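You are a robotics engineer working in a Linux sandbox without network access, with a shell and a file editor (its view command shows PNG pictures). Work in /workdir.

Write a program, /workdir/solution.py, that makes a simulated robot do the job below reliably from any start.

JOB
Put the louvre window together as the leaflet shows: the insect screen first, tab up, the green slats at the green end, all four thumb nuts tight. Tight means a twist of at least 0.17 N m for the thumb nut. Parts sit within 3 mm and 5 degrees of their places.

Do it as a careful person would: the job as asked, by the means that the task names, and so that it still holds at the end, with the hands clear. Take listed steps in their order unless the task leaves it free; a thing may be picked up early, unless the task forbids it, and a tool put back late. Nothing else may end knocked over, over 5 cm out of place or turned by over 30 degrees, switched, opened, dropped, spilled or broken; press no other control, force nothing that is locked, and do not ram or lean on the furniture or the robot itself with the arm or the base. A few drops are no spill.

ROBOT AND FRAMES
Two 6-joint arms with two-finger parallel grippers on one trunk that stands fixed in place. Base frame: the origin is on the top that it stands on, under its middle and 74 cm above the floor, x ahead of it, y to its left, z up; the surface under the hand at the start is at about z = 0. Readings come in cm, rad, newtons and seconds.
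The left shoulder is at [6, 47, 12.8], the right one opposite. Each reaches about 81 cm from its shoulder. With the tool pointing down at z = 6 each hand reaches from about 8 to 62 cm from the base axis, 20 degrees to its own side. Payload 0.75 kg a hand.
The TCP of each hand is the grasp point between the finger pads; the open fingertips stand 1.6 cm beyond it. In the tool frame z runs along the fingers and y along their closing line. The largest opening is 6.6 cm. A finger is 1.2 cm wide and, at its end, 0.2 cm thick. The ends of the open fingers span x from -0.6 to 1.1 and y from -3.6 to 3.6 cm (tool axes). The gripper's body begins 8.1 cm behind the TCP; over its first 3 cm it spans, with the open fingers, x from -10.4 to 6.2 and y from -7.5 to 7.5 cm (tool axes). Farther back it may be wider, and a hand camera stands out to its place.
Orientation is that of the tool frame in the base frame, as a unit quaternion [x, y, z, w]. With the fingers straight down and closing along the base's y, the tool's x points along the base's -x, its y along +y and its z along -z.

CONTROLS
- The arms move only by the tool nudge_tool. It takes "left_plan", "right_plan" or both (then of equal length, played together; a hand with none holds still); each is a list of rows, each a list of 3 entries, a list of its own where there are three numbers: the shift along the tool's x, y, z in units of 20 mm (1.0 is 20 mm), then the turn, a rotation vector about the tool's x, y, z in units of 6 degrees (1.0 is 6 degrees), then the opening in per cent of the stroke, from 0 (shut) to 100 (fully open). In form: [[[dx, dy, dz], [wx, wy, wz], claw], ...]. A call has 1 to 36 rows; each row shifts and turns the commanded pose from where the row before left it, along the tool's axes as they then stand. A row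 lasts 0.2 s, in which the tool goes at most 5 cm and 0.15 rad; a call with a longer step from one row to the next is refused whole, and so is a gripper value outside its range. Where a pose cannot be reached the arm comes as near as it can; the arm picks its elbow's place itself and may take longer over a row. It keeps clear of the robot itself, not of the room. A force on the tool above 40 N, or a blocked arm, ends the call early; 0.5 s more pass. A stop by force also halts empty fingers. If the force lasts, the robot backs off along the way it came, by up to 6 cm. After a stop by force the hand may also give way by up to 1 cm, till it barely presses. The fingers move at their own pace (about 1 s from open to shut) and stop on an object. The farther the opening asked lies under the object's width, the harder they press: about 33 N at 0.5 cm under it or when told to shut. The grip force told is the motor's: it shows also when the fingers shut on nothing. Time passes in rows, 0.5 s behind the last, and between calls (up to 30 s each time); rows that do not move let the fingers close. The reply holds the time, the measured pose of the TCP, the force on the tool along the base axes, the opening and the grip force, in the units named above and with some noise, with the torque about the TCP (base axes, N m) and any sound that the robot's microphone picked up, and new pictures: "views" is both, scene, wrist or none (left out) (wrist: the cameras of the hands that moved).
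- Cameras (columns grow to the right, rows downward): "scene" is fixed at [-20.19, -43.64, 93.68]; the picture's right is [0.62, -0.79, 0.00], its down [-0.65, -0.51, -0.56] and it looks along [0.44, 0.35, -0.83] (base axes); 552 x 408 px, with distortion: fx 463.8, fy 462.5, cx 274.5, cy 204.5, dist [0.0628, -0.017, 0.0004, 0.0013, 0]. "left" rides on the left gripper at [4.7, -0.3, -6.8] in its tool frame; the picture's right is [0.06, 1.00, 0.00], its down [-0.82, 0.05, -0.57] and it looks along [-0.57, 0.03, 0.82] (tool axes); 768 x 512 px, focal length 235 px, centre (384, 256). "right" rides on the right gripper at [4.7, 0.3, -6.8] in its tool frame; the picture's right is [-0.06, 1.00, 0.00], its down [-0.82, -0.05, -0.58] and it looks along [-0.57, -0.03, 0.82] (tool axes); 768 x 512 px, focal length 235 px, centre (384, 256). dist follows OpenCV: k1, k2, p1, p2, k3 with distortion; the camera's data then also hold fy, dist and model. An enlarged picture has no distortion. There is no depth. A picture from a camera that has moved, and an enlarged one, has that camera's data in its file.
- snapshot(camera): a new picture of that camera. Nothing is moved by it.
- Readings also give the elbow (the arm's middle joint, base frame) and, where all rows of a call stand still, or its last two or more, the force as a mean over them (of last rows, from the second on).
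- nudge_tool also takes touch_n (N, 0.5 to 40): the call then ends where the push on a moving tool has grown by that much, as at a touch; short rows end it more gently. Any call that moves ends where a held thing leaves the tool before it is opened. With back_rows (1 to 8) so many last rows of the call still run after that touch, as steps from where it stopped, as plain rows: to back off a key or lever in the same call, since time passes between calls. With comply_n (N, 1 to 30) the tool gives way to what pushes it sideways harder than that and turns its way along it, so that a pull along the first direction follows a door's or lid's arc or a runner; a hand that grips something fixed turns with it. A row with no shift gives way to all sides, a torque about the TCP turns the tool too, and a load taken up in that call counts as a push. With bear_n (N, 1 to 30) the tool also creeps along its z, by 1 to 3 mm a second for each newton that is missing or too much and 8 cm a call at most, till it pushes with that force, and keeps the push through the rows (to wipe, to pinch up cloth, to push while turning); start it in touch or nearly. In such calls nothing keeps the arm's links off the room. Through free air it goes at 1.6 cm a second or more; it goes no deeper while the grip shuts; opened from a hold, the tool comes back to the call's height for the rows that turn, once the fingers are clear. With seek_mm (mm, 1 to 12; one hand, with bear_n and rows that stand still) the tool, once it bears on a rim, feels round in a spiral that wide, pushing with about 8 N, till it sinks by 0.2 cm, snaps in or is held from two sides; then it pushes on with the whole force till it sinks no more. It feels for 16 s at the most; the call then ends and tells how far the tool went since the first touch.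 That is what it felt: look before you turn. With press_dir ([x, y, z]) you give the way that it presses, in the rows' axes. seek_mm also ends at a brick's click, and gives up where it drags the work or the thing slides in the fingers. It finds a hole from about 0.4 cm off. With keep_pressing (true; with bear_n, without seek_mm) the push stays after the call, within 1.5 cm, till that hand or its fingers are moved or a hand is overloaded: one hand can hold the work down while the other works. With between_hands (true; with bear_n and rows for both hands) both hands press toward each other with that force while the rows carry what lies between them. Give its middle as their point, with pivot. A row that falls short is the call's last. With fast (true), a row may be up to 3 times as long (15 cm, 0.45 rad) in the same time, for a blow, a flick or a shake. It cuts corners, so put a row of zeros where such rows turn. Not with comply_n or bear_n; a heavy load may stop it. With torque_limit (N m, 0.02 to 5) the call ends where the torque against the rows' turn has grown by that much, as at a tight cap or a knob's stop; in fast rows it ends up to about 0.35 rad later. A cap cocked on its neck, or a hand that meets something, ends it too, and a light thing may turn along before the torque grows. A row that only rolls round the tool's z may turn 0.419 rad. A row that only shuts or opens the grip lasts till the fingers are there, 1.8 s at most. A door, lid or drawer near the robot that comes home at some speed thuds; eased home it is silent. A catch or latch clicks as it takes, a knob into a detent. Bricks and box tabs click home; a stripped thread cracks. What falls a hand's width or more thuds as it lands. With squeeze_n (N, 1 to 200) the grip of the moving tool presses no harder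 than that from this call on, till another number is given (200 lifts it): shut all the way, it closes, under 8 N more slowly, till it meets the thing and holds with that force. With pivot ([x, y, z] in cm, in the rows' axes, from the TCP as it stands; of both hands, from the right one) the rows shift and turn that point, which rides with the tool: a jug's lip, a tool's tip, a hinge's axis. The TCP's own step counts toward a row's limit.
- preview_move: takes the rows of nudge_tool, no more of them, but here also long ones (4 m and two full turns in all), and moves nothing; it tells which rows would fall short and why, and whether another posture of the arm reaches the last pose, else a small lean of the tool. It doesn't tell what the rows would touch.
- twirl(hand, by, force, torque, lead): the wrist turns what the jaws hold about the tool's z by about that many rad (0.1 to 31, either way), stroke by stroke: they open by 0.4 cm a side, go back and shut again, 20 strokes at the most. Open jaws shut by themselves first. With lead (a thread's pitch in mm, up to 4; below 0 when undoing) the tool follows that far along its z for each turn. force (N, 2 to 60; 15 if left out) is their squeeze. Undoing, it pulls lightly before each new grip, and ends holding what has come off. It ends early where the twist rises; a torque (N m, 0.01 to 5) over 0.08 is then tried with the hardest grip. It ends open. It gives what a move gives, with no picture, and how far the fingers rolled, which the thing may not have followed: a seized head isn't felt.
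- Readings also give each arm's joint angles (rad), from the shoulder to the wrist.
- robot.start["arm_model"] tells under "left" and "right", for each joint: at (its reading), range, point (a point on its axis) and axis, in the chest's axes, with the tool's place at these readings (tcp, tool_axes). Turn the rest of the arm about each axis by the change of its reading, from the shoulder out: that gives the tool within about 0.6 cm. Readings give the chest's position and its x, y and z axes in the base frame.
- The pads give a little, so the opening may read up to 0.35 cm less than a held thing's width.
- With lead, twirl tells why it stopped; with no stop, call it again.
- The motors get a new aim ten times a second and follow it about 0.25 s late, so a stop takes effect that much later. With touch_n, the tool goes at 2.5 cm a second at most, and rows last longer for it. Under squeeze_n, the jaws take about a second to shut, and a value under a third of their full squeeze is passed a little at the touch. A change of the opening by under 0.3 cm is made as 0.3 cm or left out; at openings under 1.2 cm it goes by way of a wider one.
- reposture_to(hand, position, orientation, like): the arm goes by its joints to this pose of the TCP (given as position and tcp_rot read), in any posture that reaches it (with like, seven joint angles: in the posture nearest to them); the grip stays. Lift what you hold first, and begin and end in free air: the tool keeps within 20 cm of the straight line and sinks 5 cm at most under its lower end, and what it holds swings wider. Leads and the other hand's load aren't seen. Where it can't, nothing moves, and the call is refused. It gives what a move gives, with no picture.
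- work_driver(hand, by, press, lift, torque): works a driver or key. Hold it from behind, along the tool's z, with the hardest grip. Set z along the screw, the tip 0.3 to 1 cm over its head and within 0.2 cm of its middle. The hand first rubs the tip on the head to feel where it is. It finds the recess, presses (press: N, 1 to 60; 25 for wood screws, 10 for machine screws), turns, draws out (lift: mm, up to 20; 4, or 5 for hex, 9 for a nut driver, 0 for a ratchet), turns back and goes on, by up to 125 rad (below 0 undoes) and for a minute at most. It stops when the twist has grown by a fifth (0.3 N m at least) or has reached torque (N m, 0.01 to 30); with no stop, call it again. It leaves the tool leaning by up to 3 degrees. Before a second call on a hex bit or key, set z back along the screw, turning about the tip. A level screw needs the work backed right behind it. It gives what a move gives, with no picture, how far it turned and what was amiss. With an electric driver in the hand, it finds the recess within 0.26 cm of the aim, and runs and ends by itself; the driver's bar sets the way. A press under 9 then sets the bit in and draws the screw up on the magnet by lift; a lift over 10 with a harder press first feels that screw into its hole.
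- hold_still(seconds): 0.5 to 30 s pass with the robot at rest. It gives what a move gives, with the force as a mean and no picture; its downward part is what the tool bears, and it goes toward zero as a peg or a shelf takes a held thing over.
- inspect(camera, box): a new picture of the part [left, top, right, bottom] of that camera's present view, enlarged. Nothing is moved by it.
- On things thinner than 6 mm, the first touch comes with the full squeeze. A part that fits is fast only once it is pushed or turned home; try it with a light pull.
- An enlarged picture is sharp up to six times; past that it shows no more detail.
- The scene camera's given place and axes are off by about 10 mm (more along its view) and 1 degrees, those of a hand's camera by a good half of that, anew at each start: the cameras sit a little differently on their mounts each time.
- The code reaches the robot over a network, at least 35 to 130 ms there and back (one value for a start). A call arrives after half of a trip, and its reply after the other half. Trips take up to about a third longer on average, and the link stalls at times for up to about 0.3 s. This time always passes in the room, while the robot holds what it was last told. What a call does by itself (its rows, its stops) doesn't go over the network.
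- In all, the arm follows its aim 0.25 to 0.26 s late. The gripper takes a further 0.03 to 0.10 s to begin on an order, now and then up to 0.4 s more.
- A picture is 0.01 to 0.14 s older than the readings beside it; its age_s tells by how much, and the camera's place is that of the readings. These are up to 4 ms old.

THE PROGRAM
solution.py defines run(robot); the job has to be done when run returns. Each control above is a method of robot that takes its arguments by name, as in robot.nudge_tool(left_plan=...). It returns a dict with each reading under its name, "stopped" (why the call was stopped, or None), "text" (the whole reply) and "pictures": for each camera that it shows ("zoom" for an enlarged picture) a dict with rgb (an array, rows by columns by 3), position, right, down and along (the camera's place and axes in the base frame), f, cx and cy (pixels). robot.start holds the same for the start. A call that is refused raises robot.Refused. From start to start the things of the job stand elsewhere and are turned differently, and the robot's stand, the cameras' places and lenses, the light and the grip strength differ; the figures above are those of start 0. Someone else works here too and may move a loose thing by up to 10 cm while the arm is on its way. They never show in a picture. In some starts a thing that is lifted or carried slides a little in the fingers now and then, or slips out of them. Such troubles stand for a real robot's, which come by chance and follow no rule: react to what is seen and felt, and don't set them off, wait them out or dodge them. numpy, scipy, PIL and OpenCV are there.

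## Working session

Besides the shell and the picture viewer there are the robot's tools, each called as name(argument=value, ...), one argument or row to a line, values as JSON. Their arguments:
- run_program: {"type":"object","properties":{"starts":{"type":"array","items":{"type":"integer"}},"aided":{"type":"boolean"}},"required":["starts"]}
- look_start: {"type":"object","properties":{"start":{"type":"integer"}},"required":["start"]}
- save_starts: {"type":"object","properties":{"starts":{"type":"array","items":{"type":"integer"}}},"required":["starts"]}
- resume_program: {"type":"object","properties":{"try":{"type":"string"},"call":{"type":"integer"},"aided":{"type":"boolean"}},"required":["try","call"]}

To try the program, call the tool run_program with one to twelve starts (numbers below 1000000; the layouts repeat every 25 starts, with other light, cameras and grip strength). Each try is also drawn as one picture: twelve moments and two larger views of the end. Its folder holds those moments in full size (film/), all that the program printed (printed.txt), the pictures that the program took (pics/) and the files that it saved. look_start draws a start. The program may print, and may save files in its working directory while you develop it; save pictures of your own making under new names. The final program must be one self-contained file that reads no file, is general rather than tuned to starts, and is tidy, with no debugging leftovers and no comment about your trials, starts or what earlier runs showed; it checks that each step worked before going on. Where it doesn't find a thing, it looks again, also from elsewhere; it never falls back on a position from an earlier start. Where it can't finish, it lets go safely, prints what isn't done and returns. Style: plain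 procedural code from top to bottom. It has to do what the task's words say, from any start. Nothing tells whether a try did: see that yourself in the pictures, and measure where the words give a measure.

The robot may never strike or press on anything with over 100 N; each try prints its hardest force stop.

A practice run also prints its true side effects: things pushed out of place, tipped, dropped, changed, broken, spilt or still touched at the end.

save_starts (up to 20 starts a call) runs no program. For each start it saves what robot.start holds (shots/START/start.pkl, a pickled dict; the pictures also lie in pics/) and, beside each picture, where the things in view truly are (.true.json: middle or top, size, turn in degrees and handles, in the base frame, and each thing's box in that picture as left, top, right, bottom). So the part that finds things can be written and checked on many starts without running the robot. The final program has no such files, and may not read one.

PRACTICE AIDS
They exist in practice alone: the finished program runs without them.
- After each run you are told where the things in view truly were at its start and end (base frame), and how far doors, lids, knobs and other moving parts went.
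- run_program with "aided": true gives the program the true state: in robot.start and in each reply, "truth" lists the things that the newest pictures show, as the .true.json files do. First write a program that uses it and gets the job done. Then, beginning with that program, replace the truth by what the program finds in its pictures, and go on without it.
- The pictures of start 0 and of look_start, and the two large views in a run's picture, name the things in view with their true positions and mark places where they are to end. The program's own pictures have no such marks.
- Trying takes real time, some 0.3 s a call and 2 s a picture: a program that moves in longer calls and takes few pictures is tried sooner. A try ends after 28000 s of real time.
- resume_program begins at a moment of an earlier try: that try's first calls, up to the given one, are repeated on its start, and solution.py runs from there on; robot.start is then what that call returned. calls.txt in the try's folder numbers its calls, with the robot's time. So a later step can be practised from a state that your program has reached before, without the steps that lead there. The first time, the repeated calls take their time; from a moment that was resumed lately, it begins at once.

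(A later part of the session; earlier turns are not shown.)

```bash
cd /workdir && ls && wc -l src/*.py && cat src/a_base.py src/b_shapes.py
```

```text
__pycache__
build.py
dev0.py
devkit.py
dv.py
fing.pkl
geo0.py
geo1.py
kin.py
kin2.py
mont.py
pics
runs
shots
solution.py
src
start0
t.py
t_finger.py
t_finger2.py
t_finger3.py
t_off.py
t_search.py
t_shapes.py
tab.py
v
x1.py
x2.py
x3.py
x4.py
x5.py
x6.py
   61 src/a_base.py
  159 src/b_shapes.py
  201 src/c_vision.py
  241 src/d_arms.py
  151 src/e_seeing.py
  193 src/f_handling.py
  232 src/g_steps.py
   36 src/h_run.py
 1274 total
import cv2
import numpy as np
from scipy.optimize import least_squares
from scipy.spatial.transform import Rotation

# ---------------------------------------------------------------- geometry (cm, rad)

EX, EY, EZ = np.eye(3)
DEG = np.pi / 180


def turn(vector):
    return cv2.Rodrigues(np.array(vector, float))[0]


def rotvec(R):
    return Rotation.from_matrix(R).as_rotvec()


def pose(position=(0, 0, 0), R=np.eye(3)):
    T = np.eye(4)
    T[:3, :3], T[:3, 3] = R, position
    return T


def flat(x, y, yaw, z=0.0):
    return pose((x, y, z), turn(EZ * yaw))


def inv(T):
    return pose(-T[:3, :3].T @ T[:3, 3], T[:3, :3].T)


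def apply(T, points):
    return np.asarray(points, float) @ T[:3, :3].T + T[:3, 3]


def shifted(T, by):
    return pose(T[:3, 3] + by, T[:3, :3])


def yaw_of(T):
    return np.arctan2(T[1, 0], T[0, 0])


def wrap(angle):
    return (angle + np.pi) % (2 * np.pi) - np.pi


def unit(v):
    return v / np.maximum(np.linalg.norm(v, axis=-1, keepdims=True), 1e-9)


def gap(A, B):
    """Distance and angle between two poses."""
    return np.linalg.norm(A[:3, 3] - B[:3, 3]), np.linalg.norm(rotvec(A[:3, :3].T @ B[:3, :3]))


def between(A, B, share):
    R = A[:3, :3] @ turn(rotvec(A[:3, :3].T @ B[:3, :3]) * share)
    return pose(A[:3, 3] + (B[:3, 3] - A[:3, 3]) * share, R)


# ---------------------------------------------------------------- shapes of the parts

# An edge is sought as a step in one of these colour mixes; ANY takes a step of any colour.
ANY, BRIGHT, DARK, GREEN, GREY, BRASS = range(6)
MIXES = np.array([[0, 0, 0], [.1, .3, .6], [-.5, -.3, -.2], [-1.2, 1.2, 0], [-1, 0, 1.3], [1, .3, -1]])

FRAME_L, FRAME_W, FRAME_H = 13.3, 11.0, 7.2     # half length, half width, height; +x is the green end
BAR_IN, LINER_IN, LINER_FOOT = 8.8, 8.0, 2.3
RAIL_IN, RAIL_H, LEDGE_IN, LEDGE_H = 12.5, 4.45, 7.0, 0.5
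STUD_X, STUD_Y, STUD_TOP = 10.0, 9.5, 8.8
GROOVE_PITCH, GROOVE_SLOPE, GROOVE_HALF = 3.9, 50 * DEG, 0.19
GROOVE_END = np.array([11.57, 0, 2.73])         # the bottom of the groove next to the green end
GROOVE_DOWN = np.array([np.cos(GROOVE_SLOPE), 0, -np.sin(GROOVE_SLOPE)])
GROOVE_UP = np.array([np.sin(GROOVE_SLOPE), 0, np.cos(GROOVE_SLOPE)])
MOUTH = (-4.25, -3.3)                           # its lips along the frame, from its bottom
SLAT = (8.7, 0.15, 5.6)                         # half length, half thickness, height
BOARD_HALF, BOARD_H, SLOT_PITCH, SLOT_FOOT = (9.7, 12.2), 1.8, 4.2, 0.5
STRIP, STRIP_REST = (13.3, 1.55, 0.8), 1.2
SCREEN_L, SCREEN_W, SCREEN_H, SCREEN_RIM = 12.35, 7.85, 0.5, 1.0
TAB_HALF, TAB_TOP = (0.3, 2.0), 1.9
NUT_R, NUT_H, NUT_RING, NUT_HOLE, HUB_R, HUB_H = 1.22, 1.6, 0.62, 0.345, 0.8, 0.45
PITCH, TIGHT = 0.1 / (2 * np.pi), 0.17          # the thread's cm a radian; N m


def line(a, b, faces, inside, mix, outline=False, step=0.5):
    """Sample rows of an edge: place, direction, two face normals, the side that the mix is high on."""
    a, b = np.array(a, float), np.array(b, float)
    count = max(1, round(np.linalg.norm(b - a) / step))
    places = a + np.outer((np.arange(count) + 0.5) / count, b - a)
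    rest = np.concatenate([unit(b - a), faces[0], faces[-1], inside, [mix, outline]])
    return np.hstack([places, np.tile(rest, (count, 1))])


def prism(corners, low, high, mix, step=0.5):
    """The outline edges of an upright prism with corners in counter-clockwise order."""
    corners = [np.array([x, y, 0.0]) for x, y in corners]
    rows = []
    for before, a, b in zip(np.roll(corners, 1, 0), corners, np.roll(corners, -1, 0)):
        out, last = unit(np.cross(b - a, EZ)), unit(np.cross(a - before, EZ))
        rows += [line(a + EZ * high, b + EZ * high, [out, EZ], -out - EZ, mix, True, step),
                 line(a + EZ * low, b + EZ * low, [out, -EZ], EZ - out, mix, True, step),
                 line(a + EZ * low, a + EZ * high, [out, last], -out - last, mix, True, step)]
    return rows


def oblong(half_x, half_y, x=0.0, y=0.0):
    return [(x + half_x, y + half_y), (x - half_x, y + half_y), (x - half_x, y - half_y), (x + half_x, y - half_y)]


def circle(radius, count, x=0.0, y=0.0):
    return [(x + radius * np.cos(a), y + radius * np.sin(a)) for a in np.arange(count) * 2 * np.pi / count]


def painted(corners, z, mix, sign=1, step=0.5):
    """The border of a level patch, with the mix high inside it (or outside, for sign -1)."""
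    corners = [np.array([x, y, z]) for x, y in corners]
    return [line(a, b, [EZ], sign * np.cross(EZ, b - a), mix, False, step)
            for a, b in zip(corners, np.roll(corners, -1, 0))]


def shape(edges, boxes):
    """Edges to look for, and boxes (low corner, high corner) that hide what is behind them."""
    return {"edges": np.vstack(edges), "boxes": np.sort(np.array(boxes, float), axis=1)}


def frame_shape():
    L, W, H = FRAME_L, FRAME_W, FRAME_H
    edges, boxes = [], []
    for s in (1, -1):
        side, bar, liner = s * EY, s * BAR_IN, s * LINER_IN
        boxes += [[(-L, liner, 0), (L, s * W, H)], [(-L, s * LEDGE_IN, 0), (L, liner, LEDGE_H)],
                  [(s * RAIL_IN, -LINER_IN, 0), (s * L, LINER_IN, RAIL_H)]]
        edges += [line((-L, s * W, H), (L, s * W, H), [EZ, side], -side, ANY),
                  line((-L, bar, H), (L, bar, H), [EZ], side, BRIGHT),
                  line((-L, s * W, 0), (L, s * W, 0), [side], EZ, ANY, step=1.5),
                  line((-RAIL_IN, liner, LINER_FOOT), (RAIL_IN, liner, LINER_FOOT), [-side], EZ, DARK, step=1),
                  line((-RAIL_IN, s * LEDGE_IN, LEDGE_H), (RAIL_IN, s * LEDGE_IN, LEDGE_H), [EZ], side, GREY, step=1)]
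        for e in (1, -1):
            end = e * EX
            edges += [line((e * L, bar, H), (e * L, s * W, H), [EZ, end], -end, ANY, step=0.25),
                      line((e * L, liner, H), (e * L, bar, H), [EZ, end], -end, ANY, True, 0.25),
                      line((e * L, s * W, 0), (e * L, s * W, H), [side, end], -end - side, ANY, True),
                      line((e * L, liner, RAIL_H), (e * L, liner, H), [-side, end], side - end, ANY, True)]
            edges += prism(circle(0.29, 8, e * STUD_X, s * STUD_Y), H + 0.2, STUD_TOP - 0.1, ANY, 0.35)[2::3]
        lip = L
        for k in range(6):
            foot = GROOVE_END + (-k * GROOVE_PITCH, liner, 0)
            for w in (1, -1):
                wall = foot + w * GROOVE_HALF * GROOVE_UP
                edges.append(line(wall, wall - 5.2 * GROOVE_DOWN, [-side], -w * GROOVE_UP, DARK, step=0.7))
            x = foot[0] + MOUTH[1]
            edges += [line((x, liner, H), (x, bar, H), [EZ], EX, ANY, step=0.25),
                      line((x, liner, H), (lip, liner, H), [EZ, -side], side, ANY)]
            lip = foot[0] + MOUTH[0]
    for e, mix in ((1, GREEN), (-1, GREY)):
        for x, face in ((e * L, e * EX), (e * RAIL_IN, -e * EX)):
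            edges.append(line((x, -LINER_IN, RAIL_H), (x, LINER_IN, RAIL_H), [EZ, face], -face - EZ, mix, True))
    edges += [line((L, -LINER_IN, 0), (L, LINER_IN, 0), [EX], EZ, GREEN, step=1)]
    return shape(edges, boxes)


def screen_shape():
    edges = prism(oblong(SCREEN_L, SCREEN_W), 0, SCREEN_H, ANY)
    edges += prism(oblong(*TAB_HALF), SCREEN_H, TAB_TOP, BRIGHT, 0.25)
    edges += [line((e * TAB_HALF[0], -TAB_HALF[1], SCREEN_H), (e * TAB_HALF[0], TAB_HALF[1], SCREEN_H),
                   [e * EX], EZ, BRIGHT, step=0.25) for e in (1, -1)]
    return shape(edges, [[(-SCREEN_L, -SCREEN_W, 0), (SCREEN_L, SCREEN_W, SCREEN_H)],
                         [(-TAB_HALF[0], -TAB_HALF[1], 0), (*TAB_HALF, TAB_TOP)]])


def slat_shape(mix):
    x, y, z = SLAT
    return shape(prism(oblong(x, y), 0, z, mix, 0.4), [[(-x, -y, 0), SLAT]])


def rack_shape(slats):
    """The board with these slats standing in it."""
    x, y, z = SLAT
    edges, boxes = [], [[(-BOARD_HALF[0], -BOARD_HALF[1], 0), (*BOARD_HALF, BOARD_H)]]
    for slat in slats:
        _, across, foot = slat["slot"][:3, 3]
        edges += prism(oblong(x, y, 0, across), BOARD_H, foot + z, slat["mix"], 0.6)
        boxes.append([(-x, across - y, BOARD_H), (x, across + y, foot + z)])
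    return shape(edges, boxes)


def strip_shape():
    x, y, z = STRIP
    edges = prism(oblong(x, y), 0, z, BRIGHT, 0.4)
    for e in (1, -1):
        edges += painted(circle(0.41, 10, e * STUD_X), z, DARK)
    return shape(edges, [[(-x, -y, 0), STRIP]])


def nut_shape():
    edges = prism(circle(NUT_R, 20), HUB_H, NUT_H - 0.08, DARK)
    edges += painted(circle(NUT_RING, 20), NUT_H, BRASS) + painted(circle(NUT_HOLE, 12), NUT_H, BRASS, -1)
    return shape(edges, [[(-x, -y, HUB_H), (x, y, NUT_H)] for x, y in ((0.85, 0.85), (1.15, 0.45), (0.45, 1.15))])


# One finger, with y counted outward from its tip's inner face: the edges of its outline, and convex pieces.
FINGER_EDGES = [((0.73, 0.23, 1.6), (1.55, 1.94, -2.36), EY), ((0.6, -0.03, 1.6), (-0.23, -0.03, 1.6), -EY),
                ((-0.23, -0.03, 1.6), (-2.36, 0.57, -4.34), -EY)]
FINGER_PIECES = [
    [(0.6, -0.03, 1.6), (-0.23, -0.03, 1.6), (0.73, 0.23, 1.6), (1.74, 0.45, -3.3), (1.74, 2.35, -3.3),
     (-2.9, 0.7, -5.8), (-2.9, 2.5, -5.8), (1.3, 0.7, -6), (1.3, 2.5, -6)],
    [(x, y, z) for y in (0.55, 2.5) for x, z in ((1.2, -3.3), (1.95, -4.1), (2.3, -4.8), (2.3, -5.5), (2, -6.1), (0, -6))],
    [(x, y, z) for x in (-2.2, 2) for y in (0.65, 2.5) for z in (-5.9, -8.1)]]


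def finger_shape(width):
    edges = []
    for side in (1, -1):
        for a, b, out in FINGER_EDGES:
            a, b = [(np.array(end) + EY * width / 2) * (1, side, 1) for end in (a, b)]
            edges += [line(a, b, [EX - EZ], -side * out, mix, step=0.07 if a[2] == b[2] else 0.25) for mix in (DARK, GREY)]
    return {"edges": np.vstack(edges), "boxes": []}
```

```bash
cd /workdir && cat src/c_vision.py src/d_arms.py
```

```text
# ---------------------------------------------------------------- pictures

def project(view, points):
    """Pixel places and depths of points of the base frame."""
    local = apply(inv(view["T"]), points)
    depth = np.maximum(local[..., 2], 1e-3)
    return local[..., :2] / depth[..., None] * view["f"] + view["centre"], local[..., 2]


def finger_pieces(tool, width):
    return [apply(tool, (np.array(piece) + EY * width / 2) * (1, side, 1))
            for piece in FINGER_PIECES for side in (1, -1)]


def cover(view, pieces, margin):
    """Mask of the pixels that these convex pieces hide."""
    mask = np.zeros(view["image"].shape[:2], np.uint8)
    for piece in pieces:
        pixels, depth = project(view, piece)
        if (depth > 0.5).sum() > 2:
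            hull = cv2.convexHull(np.clip(pixels[depth > 0.5], -9000, 9000).astype(np.int32))
            cv2.fillConvexPoly(mask, hull, 1)
            cv2.polylines(mask, [hull], True, 1, 2 * margin + 1)
    return mask.astype(bool)


def hidden(eye, points, things):
    """Which points have a box of one of these things between them and the eye."""
    out = np.zeros(len(points), bool)
    for thing in things:
        into = inv(thing["T"])
        start, ray = apply(into, eye), (points - eye) @ into[:3, :3].T
        ray = np.where(np.abs(ray) < 1e-9, 1e-9, ray)
        for low, high in thing["shape"]["boxes"]:
            a, b = (low + 0.04 - start) / ray, (high - 0.04 - start) / ray
            enter, leave = np.minimum(a, b).max(1), np.maximum(a, b).min(1)
            out |= (enter < leave) & (enter < 1) & (leave > 0)
    return out


def visible_edges(view, thing, things):
    """Place, pixel, pixel normal (toward the high side) and colour mix of each edge sample in sight."""
    rows, R, eye = thing["shape"]["edges"], thing["T"][:3, :3], view["T"][:3, 3]
    places = apply(thing["T"], rows[:, :3])
    sight = unit(eye - places)
    front = [np.sum(rows[:, k:k + 3] @ R.T * sight, 1) > 0 for k in (6, 9)]
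    pixels, depth = project(view, places)
    height, width = view["mask"].shape
    keep = np.where(rows[:, 16] > 0, front[0] ^ front[1], front[0] | front[1]) & (depth > 1)
    keep &= (pixels > 3).all(1) & (pixels < (width - 4, height - 4)).all(1)
    keep &= np.linalg.norm(np.cross(rows[:, 3:6] @ R.T, sight), axis=1) > 0.2
    keep[keep] = ~view["mask"][pixels[keep, 1].astype(int), pixels[keep, 0].astype(int)]
    keep[keep] = ~hidden(eye, places[keep], things)
    rows, places, pixels = rows[keep], places[keep], pixels[keep]
    along = unit(project(view, places + 0.01 * rows[:, 3:6] @ R.T)[0] - pixels)
    normals = along[:, ::-1] * (1, -1)
    inward = project(view, places + 0.01 * rows[:, 12:15] @ R.T)[0] - pixels
    normals *= np.where(np.sum(inward * normals, 1) < 0, -1, 1)[:, None]
    return places, pixels, normals, rows[:, 15].astype(int)


def edge_candidates(view, pixels, normals, mixes, reach):
    """Offsets (pixels) and strengths (0 to 1) of the best colour steps across each sample."""
    steps = np.arange(-reach - 2, reach + 3)
    line_up = pixels[:, None] + steps[:, None] * normals[:, None]
    profile = 0
    for aside in (-1.5, 0, 1.5):
        grid = (line_up + aside * (normals[:, None, ::-1] * (1, -1))).astype(np.float32)
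        profile = profile + cv2.remap(view["image"], grid, None, cv2.INTER_CUBIC, borderMode=cv2.BORDER_REPLICATE) / 3
    blocked = cv2.remap(view["mask"].view(np.uint8), line_up.astype(np.float32), None, cv2.INTER_NEAREST, borderValue=1)
    slope = profile[:, 2:] - profile[:, :-2]
    step = np.where(mixes[:, None] == ANY, np.linalg.norm(slope, axis=2) * 0.58,
                    np.einsum("nkc,nc->nk", slope, MIXES[mixes]))
    before, here, after = step[:, :-2], step[:, 1:-1], step[:, 2:]
    contrast = np.maximum(here, 0) / (profile[:, 2:-2].mean(2) + 30)
    strength = np.where((here >= before) & (here > after) & (blocked[:, 2:-2] == 0),
                        contrast ** 2 / (contrast ** 2 + 0.1 ** 2), 0)
    offset = steps[2:-2] + 0.5 * (after - before) / np.maximum(2 * here - before - after, 1e-6)
    best = np.argsort(-strength, axis=1)[:, :2 + reach // 5]
    return np.clip(np.take_along_axis(offset, best, 1), -99, 99), np.take_along_axis(strength, best, 1)


def freedom(movers, about, shift, tilt):
    """Lets the movers go together, by about so much along and round the axes of the pose `about`."""
    spread = np.concatenate([np.broadcast_to(shift, 3), np.broadcast_to(tilt, 3)])
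    basis = np.kron(np.eye(2), about[:3, :3]) * spread
    return {"movers": movers, "origin": about[:3, 3].copy(), "basis": basis[:, spread > 0]}


def linearise(views, sought, things, freedoms, reach):
    """For all samples: how each freedom moves them across their edge, their candidates, and whose they are."""
    blocks = []
    for v, view in enumerate(views):
        axes, eye = view["T"][:3, :3], view["T"][:3, 3]
        for t, thing in enumerate(sought):
            places, pixels, normals, mixes = visible_edges(view, thing, things)
            if not len(places):
                continue
            depth = (places - eye) @ axes[:, 2]
            tip = -np.sum(normals * (pixels - view["centre"]), 1)
            pull = np.column_stack([normals * view["f"], tip]) @ axes.T / depth[:, None]
            columns = []
            for free in freedoms:
                sign = sum((mover is thing) - (mover is view) for mover in free["movers"])
                columns.append(sign * np.hstack([pull, np.cross(places - free["origin"], pull)]) @ free["basis"])
            offsets, strengths = edge_candidates(view, pixels, normals, mixes, reach)
            blocks.append((np.hstack(columns), offsets, strengths, np.full(len(places), t), np.full(len(places), v)))
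    return [np.concatenate(part) for part in zip(*blocks)]


def climb(rates, offsets, strengths, guesses, done, widths):
    """Moves each guess uphill while the catch round the edges narrows; gives guesses, scores and matches."""
    for width in widths:
        for _ in range(3):
            miss = offsets - (guesses @ rates.T)[:, :, None]
            match = strengths * np.exp(-0.5 * (miss / width) ** 2)
            weight = match / np.maximum(match.sum(2, keepdims=True), 1.0) / max(width, 1.2) ** 2
            normal = (rates.T * weight.sum(2)[:, None]) @ rates + np.eye(len(done))
            force = (weight * miss).sum(2) @ rates - guesses - done
            guesses = guesses + np.linalg.solve(normal, force[..., None])[..., 0]
    match = match.max(2)
    return guesses, match.sum(1) - 2 * ((guesses + done) ** 2).sum(1), match


def fit(views, sought, freedoms, others=(), reach=12):
    """Moves cameras and things within their freedoms till the edges of the sought things lie on those in the
    pictures. Gives, for each sought thing, the share of its edge samples that match and their number."""
    things = list(sought) + list(others)
    done = np.zeros(sum(free["basis"].shape[1] for free in freedoms))
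    rounds = [(reach, 24), (max(reach // 2, 4), 12), (4, 1), (3, 1)]
    for span, tries in rounds if reach > 4 else rounds[2:]:
        samples = linearise(views, sought, things, freedoms, span)
        if not samples:
            return [(0.0, 0)] * len(sought)
        rates, offsets, strengths, owner, _ = samples
        guesses = np.zeros((tries, len(done)))
        if tries > 1:
            cloud = np.random.default_rng(span).normal(size=(600, len(done)))
            cloud *= min(1.0, 0.4 * span / (np.sqrt(np.mean((cloud @ rates.T) ** 2)) + 1e-9))
            few = slice(None, None, max(1, len(rates) // 250))
            miss = offsets[few] - (cloud @ rates[few].T)[:, :, None]
            worth = (strengths[few] * np.exp(-0.5 * (miss / (span / 6)) ** 2)).max(2).sum(1)
            guesses[1:] = cloud[np.argsort(-worth)[:tries - 1]]
        widths = np.geomspace(span / 4, 1.0, 4) if tries > 1 else (1.0, 0.7)
        guesses, scores, match = climb(rates, offsets, strengths, guesses, done, widths)
        step, match = guesses[scores.argmax()], match[scores.argmax()]
        done += step
        for free in freedoms:
            twist, step = free["basis"] @ step[:free["basis"].shape[1]], step[free["basis"].shape[1]:]
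            R = turn(twist[3:])
            motion = pose(free["origin"] + twist[:3] - R @ free["origin"], R)
            for mover in free["movers"]:
                mover["T"] = motion @ mover["T"]
    return [(match[owner == t].sum() / max((owner == t).sum(), 1), int((owner == t).sum())) for t in range(len(sought))]


def search(view, thing, centre, radius, yaws, count, slack=1):
    """Likely poses of a level thing round a centre, from its top edges in the picture redrawn as a plan."""
    cell, rows, z = 0.25, thing["shape"]["edges"], thing["T"][2, 3]
    rows = rows[np.abs(rows[:, 5]) < 0.1]
    top, band = {"screen": (SCREEN_H, 0.02), "frame": (FRAME_H + 0.2, 0.7)}.get(thing["kind"], (rows[:, 2].max(), 0.02))
    rows = rows[np.abs(rows[:, 2] - top) < band]
    rows = rows[::max(1, len(rows) // 70)]
    rim, size = int(np.linalg.norm(rows[:, :2], axis=1).max() / cell) + 2, 2 * int(radius / cell) + 1
    axis = (np.arange(size + 2 * rim) - rim - size // 2) * cell
    ground = np.stack(np.broadcast_arrays(centre[0] + axis, centre[1] + axis[:, None], z + top), 2)
    pixels, depth = project(view, ground)
    pixels = np.clip(pixels, -9, 9000).astype(np.float32)
    plan = cv2.remap(cv2.GaussianBlur(view["image"], (0, 0), 1.0), pixels, None, cv2.INTER_LINEAR)
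    unseen = cv2.remap(view["mask"].view(np.uint8), pixels, None, cv2.INTER_NEAREST, borderValue=1) | (depth < 1)
    unseen = cv2.dilate(unseen, np.ones((3, 3))) > 0
    level = cv2.blur(plan.mean(2), (3, 3))[..., None] + 30
    slopes = [cv2.Sobel(plan, -1, *order) / 4 / level for order in ((1, 0), (0, 1))]
    steps, found = {}, []
    for yaw in yaws:
        R = turn(EZ * yaw)
        across = np.cross(EZ, rows[:, 3:6])
        across = across * np.sign(np.sum(across * rows[:, 12:15], 1))[:, None] @ R.T
        ways = np.rint(np.arctan2(across[:, 1], across[:, 0]) / np.pi * 8).astype(int) % 16
        score = 0
        for (x, y, _), way, mix in zip(np.rint(rows[:, :3] @ R.T / cell).astype(int) + rim, ways, rows[:, 15]):
            if (way, mix) not in steps:
                c, s = np.cos(way * np.pi / 8), np.sin(way * np.pi / 8)
                along, aside = c * slopes[0] + s * slopes[1], c * slopes[1] - s * slopes[0]
                along, aside = [np.linalg.norm(slope, axis=2) * 0.58 if mix == ANY else slope @ MIXES[int(mix)]
                                for slope in (along, aside)]
                step = np.where(unseen, 0, np.maximum(along - 1.5 * np.abs(aside), 0)).astype(np.float32) ** 2
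                step = cv2.dilate(step / (step + 0.15 ** 2), np.ones((2 * slack + 1, 2 * slack + 1)))
                steps[way, mix] = np.where(unseen, np.float32(0.3), step)
            score = score + steps[way, mix][y:y + size, x:x + size]
        score = cv2.GaussianBlur(score / len(rows), (0, 0), slack)
        peaks = np.argwhere((score == cv2.dilate(score, np.ones((7, 7)))) & (score > 0.36))
        found += [(score[y, x], flat(centre[0] + axis[x + rim], centre[1] + axis[y + rim], yaw, z)) for y, x in peaks]
    best = []
    for _, T in sorted(found, key=lambda item: -item[0])[:600]:
        if len(best) < count and all(np.abs(apply(T, rows[::9, :3]) - apply(other, rows[::9, :3])).max() > 1.5
                                     and (thing["kind"] != "nut" or gap(T, other)[0] > 1.5) for other in best):
            best.append(T)
    return best


# ---------------------------------------------------------------- arms

JOINTS = [0, 1, 3, 4, 5, 6]
DOWN = np.diag([-1.0, 1.0, -1.0])
TIPS, STROKE = 1.6, 6.6                         # fingertips beyond the TCP, largest opening
STRAIGHTEST_ELBOW = 0.45


def new_arm(robot, name):
    model, start = robot.start["arm_model"][name], robot.start
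    arm = {key: np.array(model[key], float)[JOINTS] for key in ("at", "point", "axis", "range")}
    arm["axis"] = unit(arm["axis"])
    arm["range"][2, 0] = STRAIGHTEST_ELBOW
    arm.update(robot=robot, name=name, side=1 if name == "left" else -1, held=None, opening=100.0,
               chest=pose(start["chest position"]), errors=np.zeros(9), learnt=np.zeros((2, 6)),
               home=pose(model["tcp"], Rotation.from_matrix(np.array(model["tool_axes"]).T).as_matrix()))
    take_reading(arm, start)
    arm["aim"], arm["command"] = arm["q"], forward(arm, arm["q"])[0]
    arm["shoulder"] = apply(arm["chest"], arm["point"][1])
    return arm


def forward(arm, q):
    """The tool pose that these joint angles read as, and its Jacobian."""
    T, axes, points = arm["chest"], [], []
    for axis, point, angle in zip(arm["axis"], arm["point"], q - arm["at"]):
        axes.append(T[:3, :3] @ axis)
        points.append(apply(T, point))
        R = turn(axis * angle)
        T = T @ pose(point - R @ point, R)
    T = T @ arm["home"]
    return T, np.hstack([np.cross(axes, T[:3, 3] - points), axes]).T


def twist(A, B):
    """The shift and turn, in base axes, that lead from pose A to pose B."""
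    return np.concatenate([B[:3, 3] - A[:3, 3], rotvec(B[:3, :3] @ A[:3, :3].T)])


def solve(arm, T, q):
    for _ in range(40):
        now, J = forward(arm, q)
        miss = twist(now, T)
        if np.abs(miss).max() < 2e-4:
            return q
        step = np.linalg.lstsq(J, miss, rcond=None)[0]
        q = q + step / max(1, np.abs(step).max() / 0.3)
    return None


def true_pose(arm, q, errors=None):
    """Where the tool really is; the errors are six joint offsets and a shift of the arm's foot."""
    errors = arm["errors"] if errors is None else errors
    return shifted(forward(arm, q + errors[:6])[0], errors[6:9])


def joints_for(arm, T, near=None):
    """The joint readings at which the tool is really at T, or None if that is out of reach."""
    offsets = arm["errors"][:6]
    q = solve(arm, shifted(T, -arm["errors"][6:]), (arm["q"] if near is None else near) + offsets)
    if q is not None and (q - offsets > arm["range"][:, 0]).all() and (q - offsets < arm["range"][:, 1] - 0.03).all():
        return q - offsets
    return None


def take_reading(arm, reply):
    name = arm["name"]
    angles = np.array(reply[name + "_joint angles"])[JOINTS]
    q = solve(arm, pose(reply[name + "_position"], Rotation.from_quat(reply[name + "_tcp_rot"]).as_matrix()), angles)
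    arm["q"] = angles if q is None or np.abs(q - angles).max() > 0.01 else q
    arm["tool"], arm["width"] = true_pose(arm, arm["q"]), reply[name + "_width"]
    if arm["held"]:
        arm["held"]["T"] = arm["tool"] @ arm["grip"]


def lag(arm, q, way):
    """How far each joint comes to rest from its aim, going up (way 1) or down (way -1)."""
    radius = np.linalg.norm(forward(arm, q)[1][:3, 0])
    rising = np.array([-5, 0, -3, -4, -5, -6]) / 1000 + arm["learnt"][0]
    falling = np.array([5, 0.92 * radius, 14, 4, 6, 6]) / 1000 + arm["learnt"][1]
    return np.where(way > 0, rising, falling)


def rows_to(arm, T):
    start, (distance, angle) = arm["command"], gap(arm["command"], T)
    count, rows = max(1, int(np.ceil(max(distance / 4.5, angle / 0.14)))), []
    for k in range(1, count + 1):
        there = between(start, T, k / count)
        step, arm["command"] = inv(arm["command"]) @ there, there
        rows.append([(step[:3, 3] / 2).tolist(), (rotvec(step[:3, :3]) / DEG / 6).tolist(), arm["opening"]])
    return rows


def still_rows(arm, count):
    return [[[0, 0, 0], [0, 0, 0], arm["opening"]]] * count


def note_reply(arm, reply, lost=False):
    """Takes the readings over; after a stop the command is where the tool is."""
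    take_reading(arm, reply)
    take_reading(arm["other"], reply)
    if lost or reply["stopped"]:
        arm["aim"], arm["command"] = arm["q"], forward(arm, arm["q"])[0]
        if reply["stopped"]: dev_log("STOP", arm["name"], reply["stopped"]) #DEV
    dev_reply(arm, reply) #DEV
    return reply


def send(arm, rows, **options):
    for first in range(0, len(rows), 36):
        plan = {arm["name"] + "_plan": rows[first:first + 36]}
        reply = note_reply(arm, arm["robot"].nudge_tool(**plan, **options), "bear_n" in options)
        if reply["stopped"]:
            break
    return reply


def follow(arm, path, free=True, rest=0, **options):
    """Takes the tool through these true poses, one a row, with each joint led by its friction lag."""
    q = stuck = arm["q"]
    aim = np.clip(arm["aim"], q - lag(arm, q, -1), q - lag(arm, q, 1))
    way, run, aims = np.zeros(6), np.zeros(6), []
    for goal in path:
        q = joints_for(arm, goal, q)
        if q is None:
            raise RuntimeError(f"the {arm['name']} hand cannot reach {goal[:3, 3].round(1)}")
        onward = np.sign(q - stuck) == way
        moving = onward | (np.abs(q - stuck) > 0.0012)
        run = np.where(moving & ~onward, 0, run) + moving * np.abs(q - stuck)
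        way = np.where(moving, np.sign(q - stuck), way)
        aim, stuck = np.where(moving, q - lag(arm, q, way), aim), np.where(moving, q, stuck)
        aims.append(aim)
    arm["aim"] = aim
    rows = [row for aim in aims for row in rows_to(arm, forward(arm, aim)[0])]
    reply = send(arm, rows + still_rows(arm, rest), **options)
    if free and not reply["stopped"]:
        miss = np.where(run > 0.006, np.clip(arm["q"] - stuck, -0.015, 0.015), 0)
        arm["learnt"] = np.clip(arm["learnt"] + miss * np.where([way > 0, way < 0], 0.5, 0.25), -0.025, 0.025)
    return reply


def straight(A, B, step=2.0):
    """Poses along a straight line, eased at both ends."""
    distance, angle = gap(A, B)
    count = int(np.ceil(max(distance / step, angle / min(0.09, step / 15)))) + 1
    shares = np.arange(1, count + 1) / count
    return [between(A, B, share - 0.1 * np.sin(2 * np.pi * share)) for share in shares]


def move(arm, *goals, step=2.0, **options):
    starts = [arm["tool"], *goals]
    return follow(arm, [T for A, B in zip(starts, goals) for T in straight(A, B, step)], **options)


def idle_aim(arm):
    """The aim that pulls no joint either way."""
    return arm["q"] - (lag(arm, arm["q"], 1) + lag(arm, arm["q"], -1)) / 2


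def relax(arm):
    arm["aim"] = idle_aim(arm)
    return send(arm, rows_to(arm, forward(arm, arm["aim"])[0]))


def resync(arm):
    """Gives the arm an absolute aim where it is, as the relative rows drift; for free air only."""
    arm["aim"] = idle_aim(arm)
    arm["command"] = T = forward(arm, arm["aim"])[0]
    note_reply(arm, arm["robot"].reposture_to(hand=arm["name"], position=T[:3, 3].tolist(),
                                              orientation=Rotation.from_matrix(T[:3, :3]).as_quat().tolist(),
                                              like=np.insert(arm["aim"], 2, 0).tolist()))
    arm["learnt"] = arm["learnt"] - 0.5 * arm["learnt"].mean(0)


def upright(x, y, z, yaw, lean=0.0):
    """A tool pose whose camera looks along `yaw`, with the fingers leaning that way from straight down."""
    return pose((x, y, z), turn(EZ * yaw) @ turn(-EY * lean) @ DOWN)


def in_reach(arm, T):
    """This pose, leant away from the shoulder and drawn in as far as the arm needs to get there."""
    out = unit((T[:3, 3] - arm["shoulder"]) * (1, 1, 0))
    for k in range(30):
        R = turn(np.cross(out, EZ) * min(k, 12) * 2.5 * DEG) @ T[:3, :3]
        leant = pose(T[:3, 3] - out * max(k - 12, 0), R)
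        if np.linalg.norm(leant[:3, 3] - 20 * R[:, 2] - arm["shoulder"]) < 59.0:
            break
    return leant


def travel(arm, goal, height=15.0):
    """Goes up to a safe height, over and down to the goal; the wrist turns the way its range allows."""
    start = arm["tool"]
    top = max(height, goal[2, 3])
    raised = shifted(start, EZ * max(top - start[2, 3], 0) * (start[2, 3] < height))
    over = shifted(goal, EZ * (top - goal[2, 3]))
    path = [in_reach(arm, T) for T in straight(start, raised)] if start[2, 3] < height - 0.5 else []
    first, last = joints_for(arm, in_reach(arm, raised)), posture(arm, in_reach(arm, over))
    if first is None or last is None:
        raise RuntimeError(f"the {arm['name']} hand has no way to {goal[:3, 3].round(1)}")
    count = max(len(straight(raised, over)), int(np.abs(last - first).max() / 0.09))
    for share in np.arange(1, count + 1) / count:
        share -= 0.1 * np.sin(2 * np.pi * share)
        R = true_pose(arm, first + (last - first) * share)[:3, :3]
        path.append(in_reach(arm, pose(clear_of_foot(arm, between(raised, over, share)[:3, 3], goal, start), R)))
    if top - goal[2, 3] > 0.1:
        path += [in_reach(arm, T) for T in straight(over, goal)[:-1]] + [goal]
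    if not follow(arm, path)["stopped"]:
        resync(arm)


def clear_of_foot(arm, point, *ends):
    """Pushes a point of a path out to where the hand passes well clear of the arm's own foot."""
    least = min([22.0] + [np.linalg.norm((T[:3, 3] - arm["shoulder"])[:2]) for T in ends])
    out = (point - arm["shoulder"]) * (1, 1, 0)
    return point + unit(out) * max(least - np.linalg.norm(out), 0)


def posture(arm, T):
    """Joint angles for a pose with the elbow up, or None if that is out of reach."""
    out, sense = T[:3, 3] - 20 * T[:3, 2] - arm["shoulder"], arm["axis"][0, 2]
    bearing, yaw = np.arctan2(out[1], out[0]), np.arctan2(-T[1, 0] - T[0, 1], T[1, 1] - T[0, 0])
    return joints_for(arm, T, np.array([sense * bearing, 0.1, 1.5, 0, 1.4, sense * wrap(bearing - yaw)]))


def roll(arm, to, step=0.4, **options):
    """Turns the last joint alone to this angle."""
    angle = to - arm["aim"][5]
    count = max(1, int(np.ceil(abs(angle) / step)))
    arm["aim"] = arm["aim"] + angle * np.eye(6)[5]
    about = angle * np.sign(arm["axis"][5] @ arm["home"][:3, 2])
    arm["command"] = arm["command"] @ flat(0, 0, about)
    return send(arm, [[[0, 0, 0], [0, 0, about / count / DEG / 6], arm["opening"]]] * count, **options)


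def set_grip(arm, width, **options):
    """Opens or shuts the fingers to this width."""
    arm["opening"] = float(np.clip(width / STROKE * 100, 0, 100))
    return send(arm, still_rows(arm, 2), **options)
```

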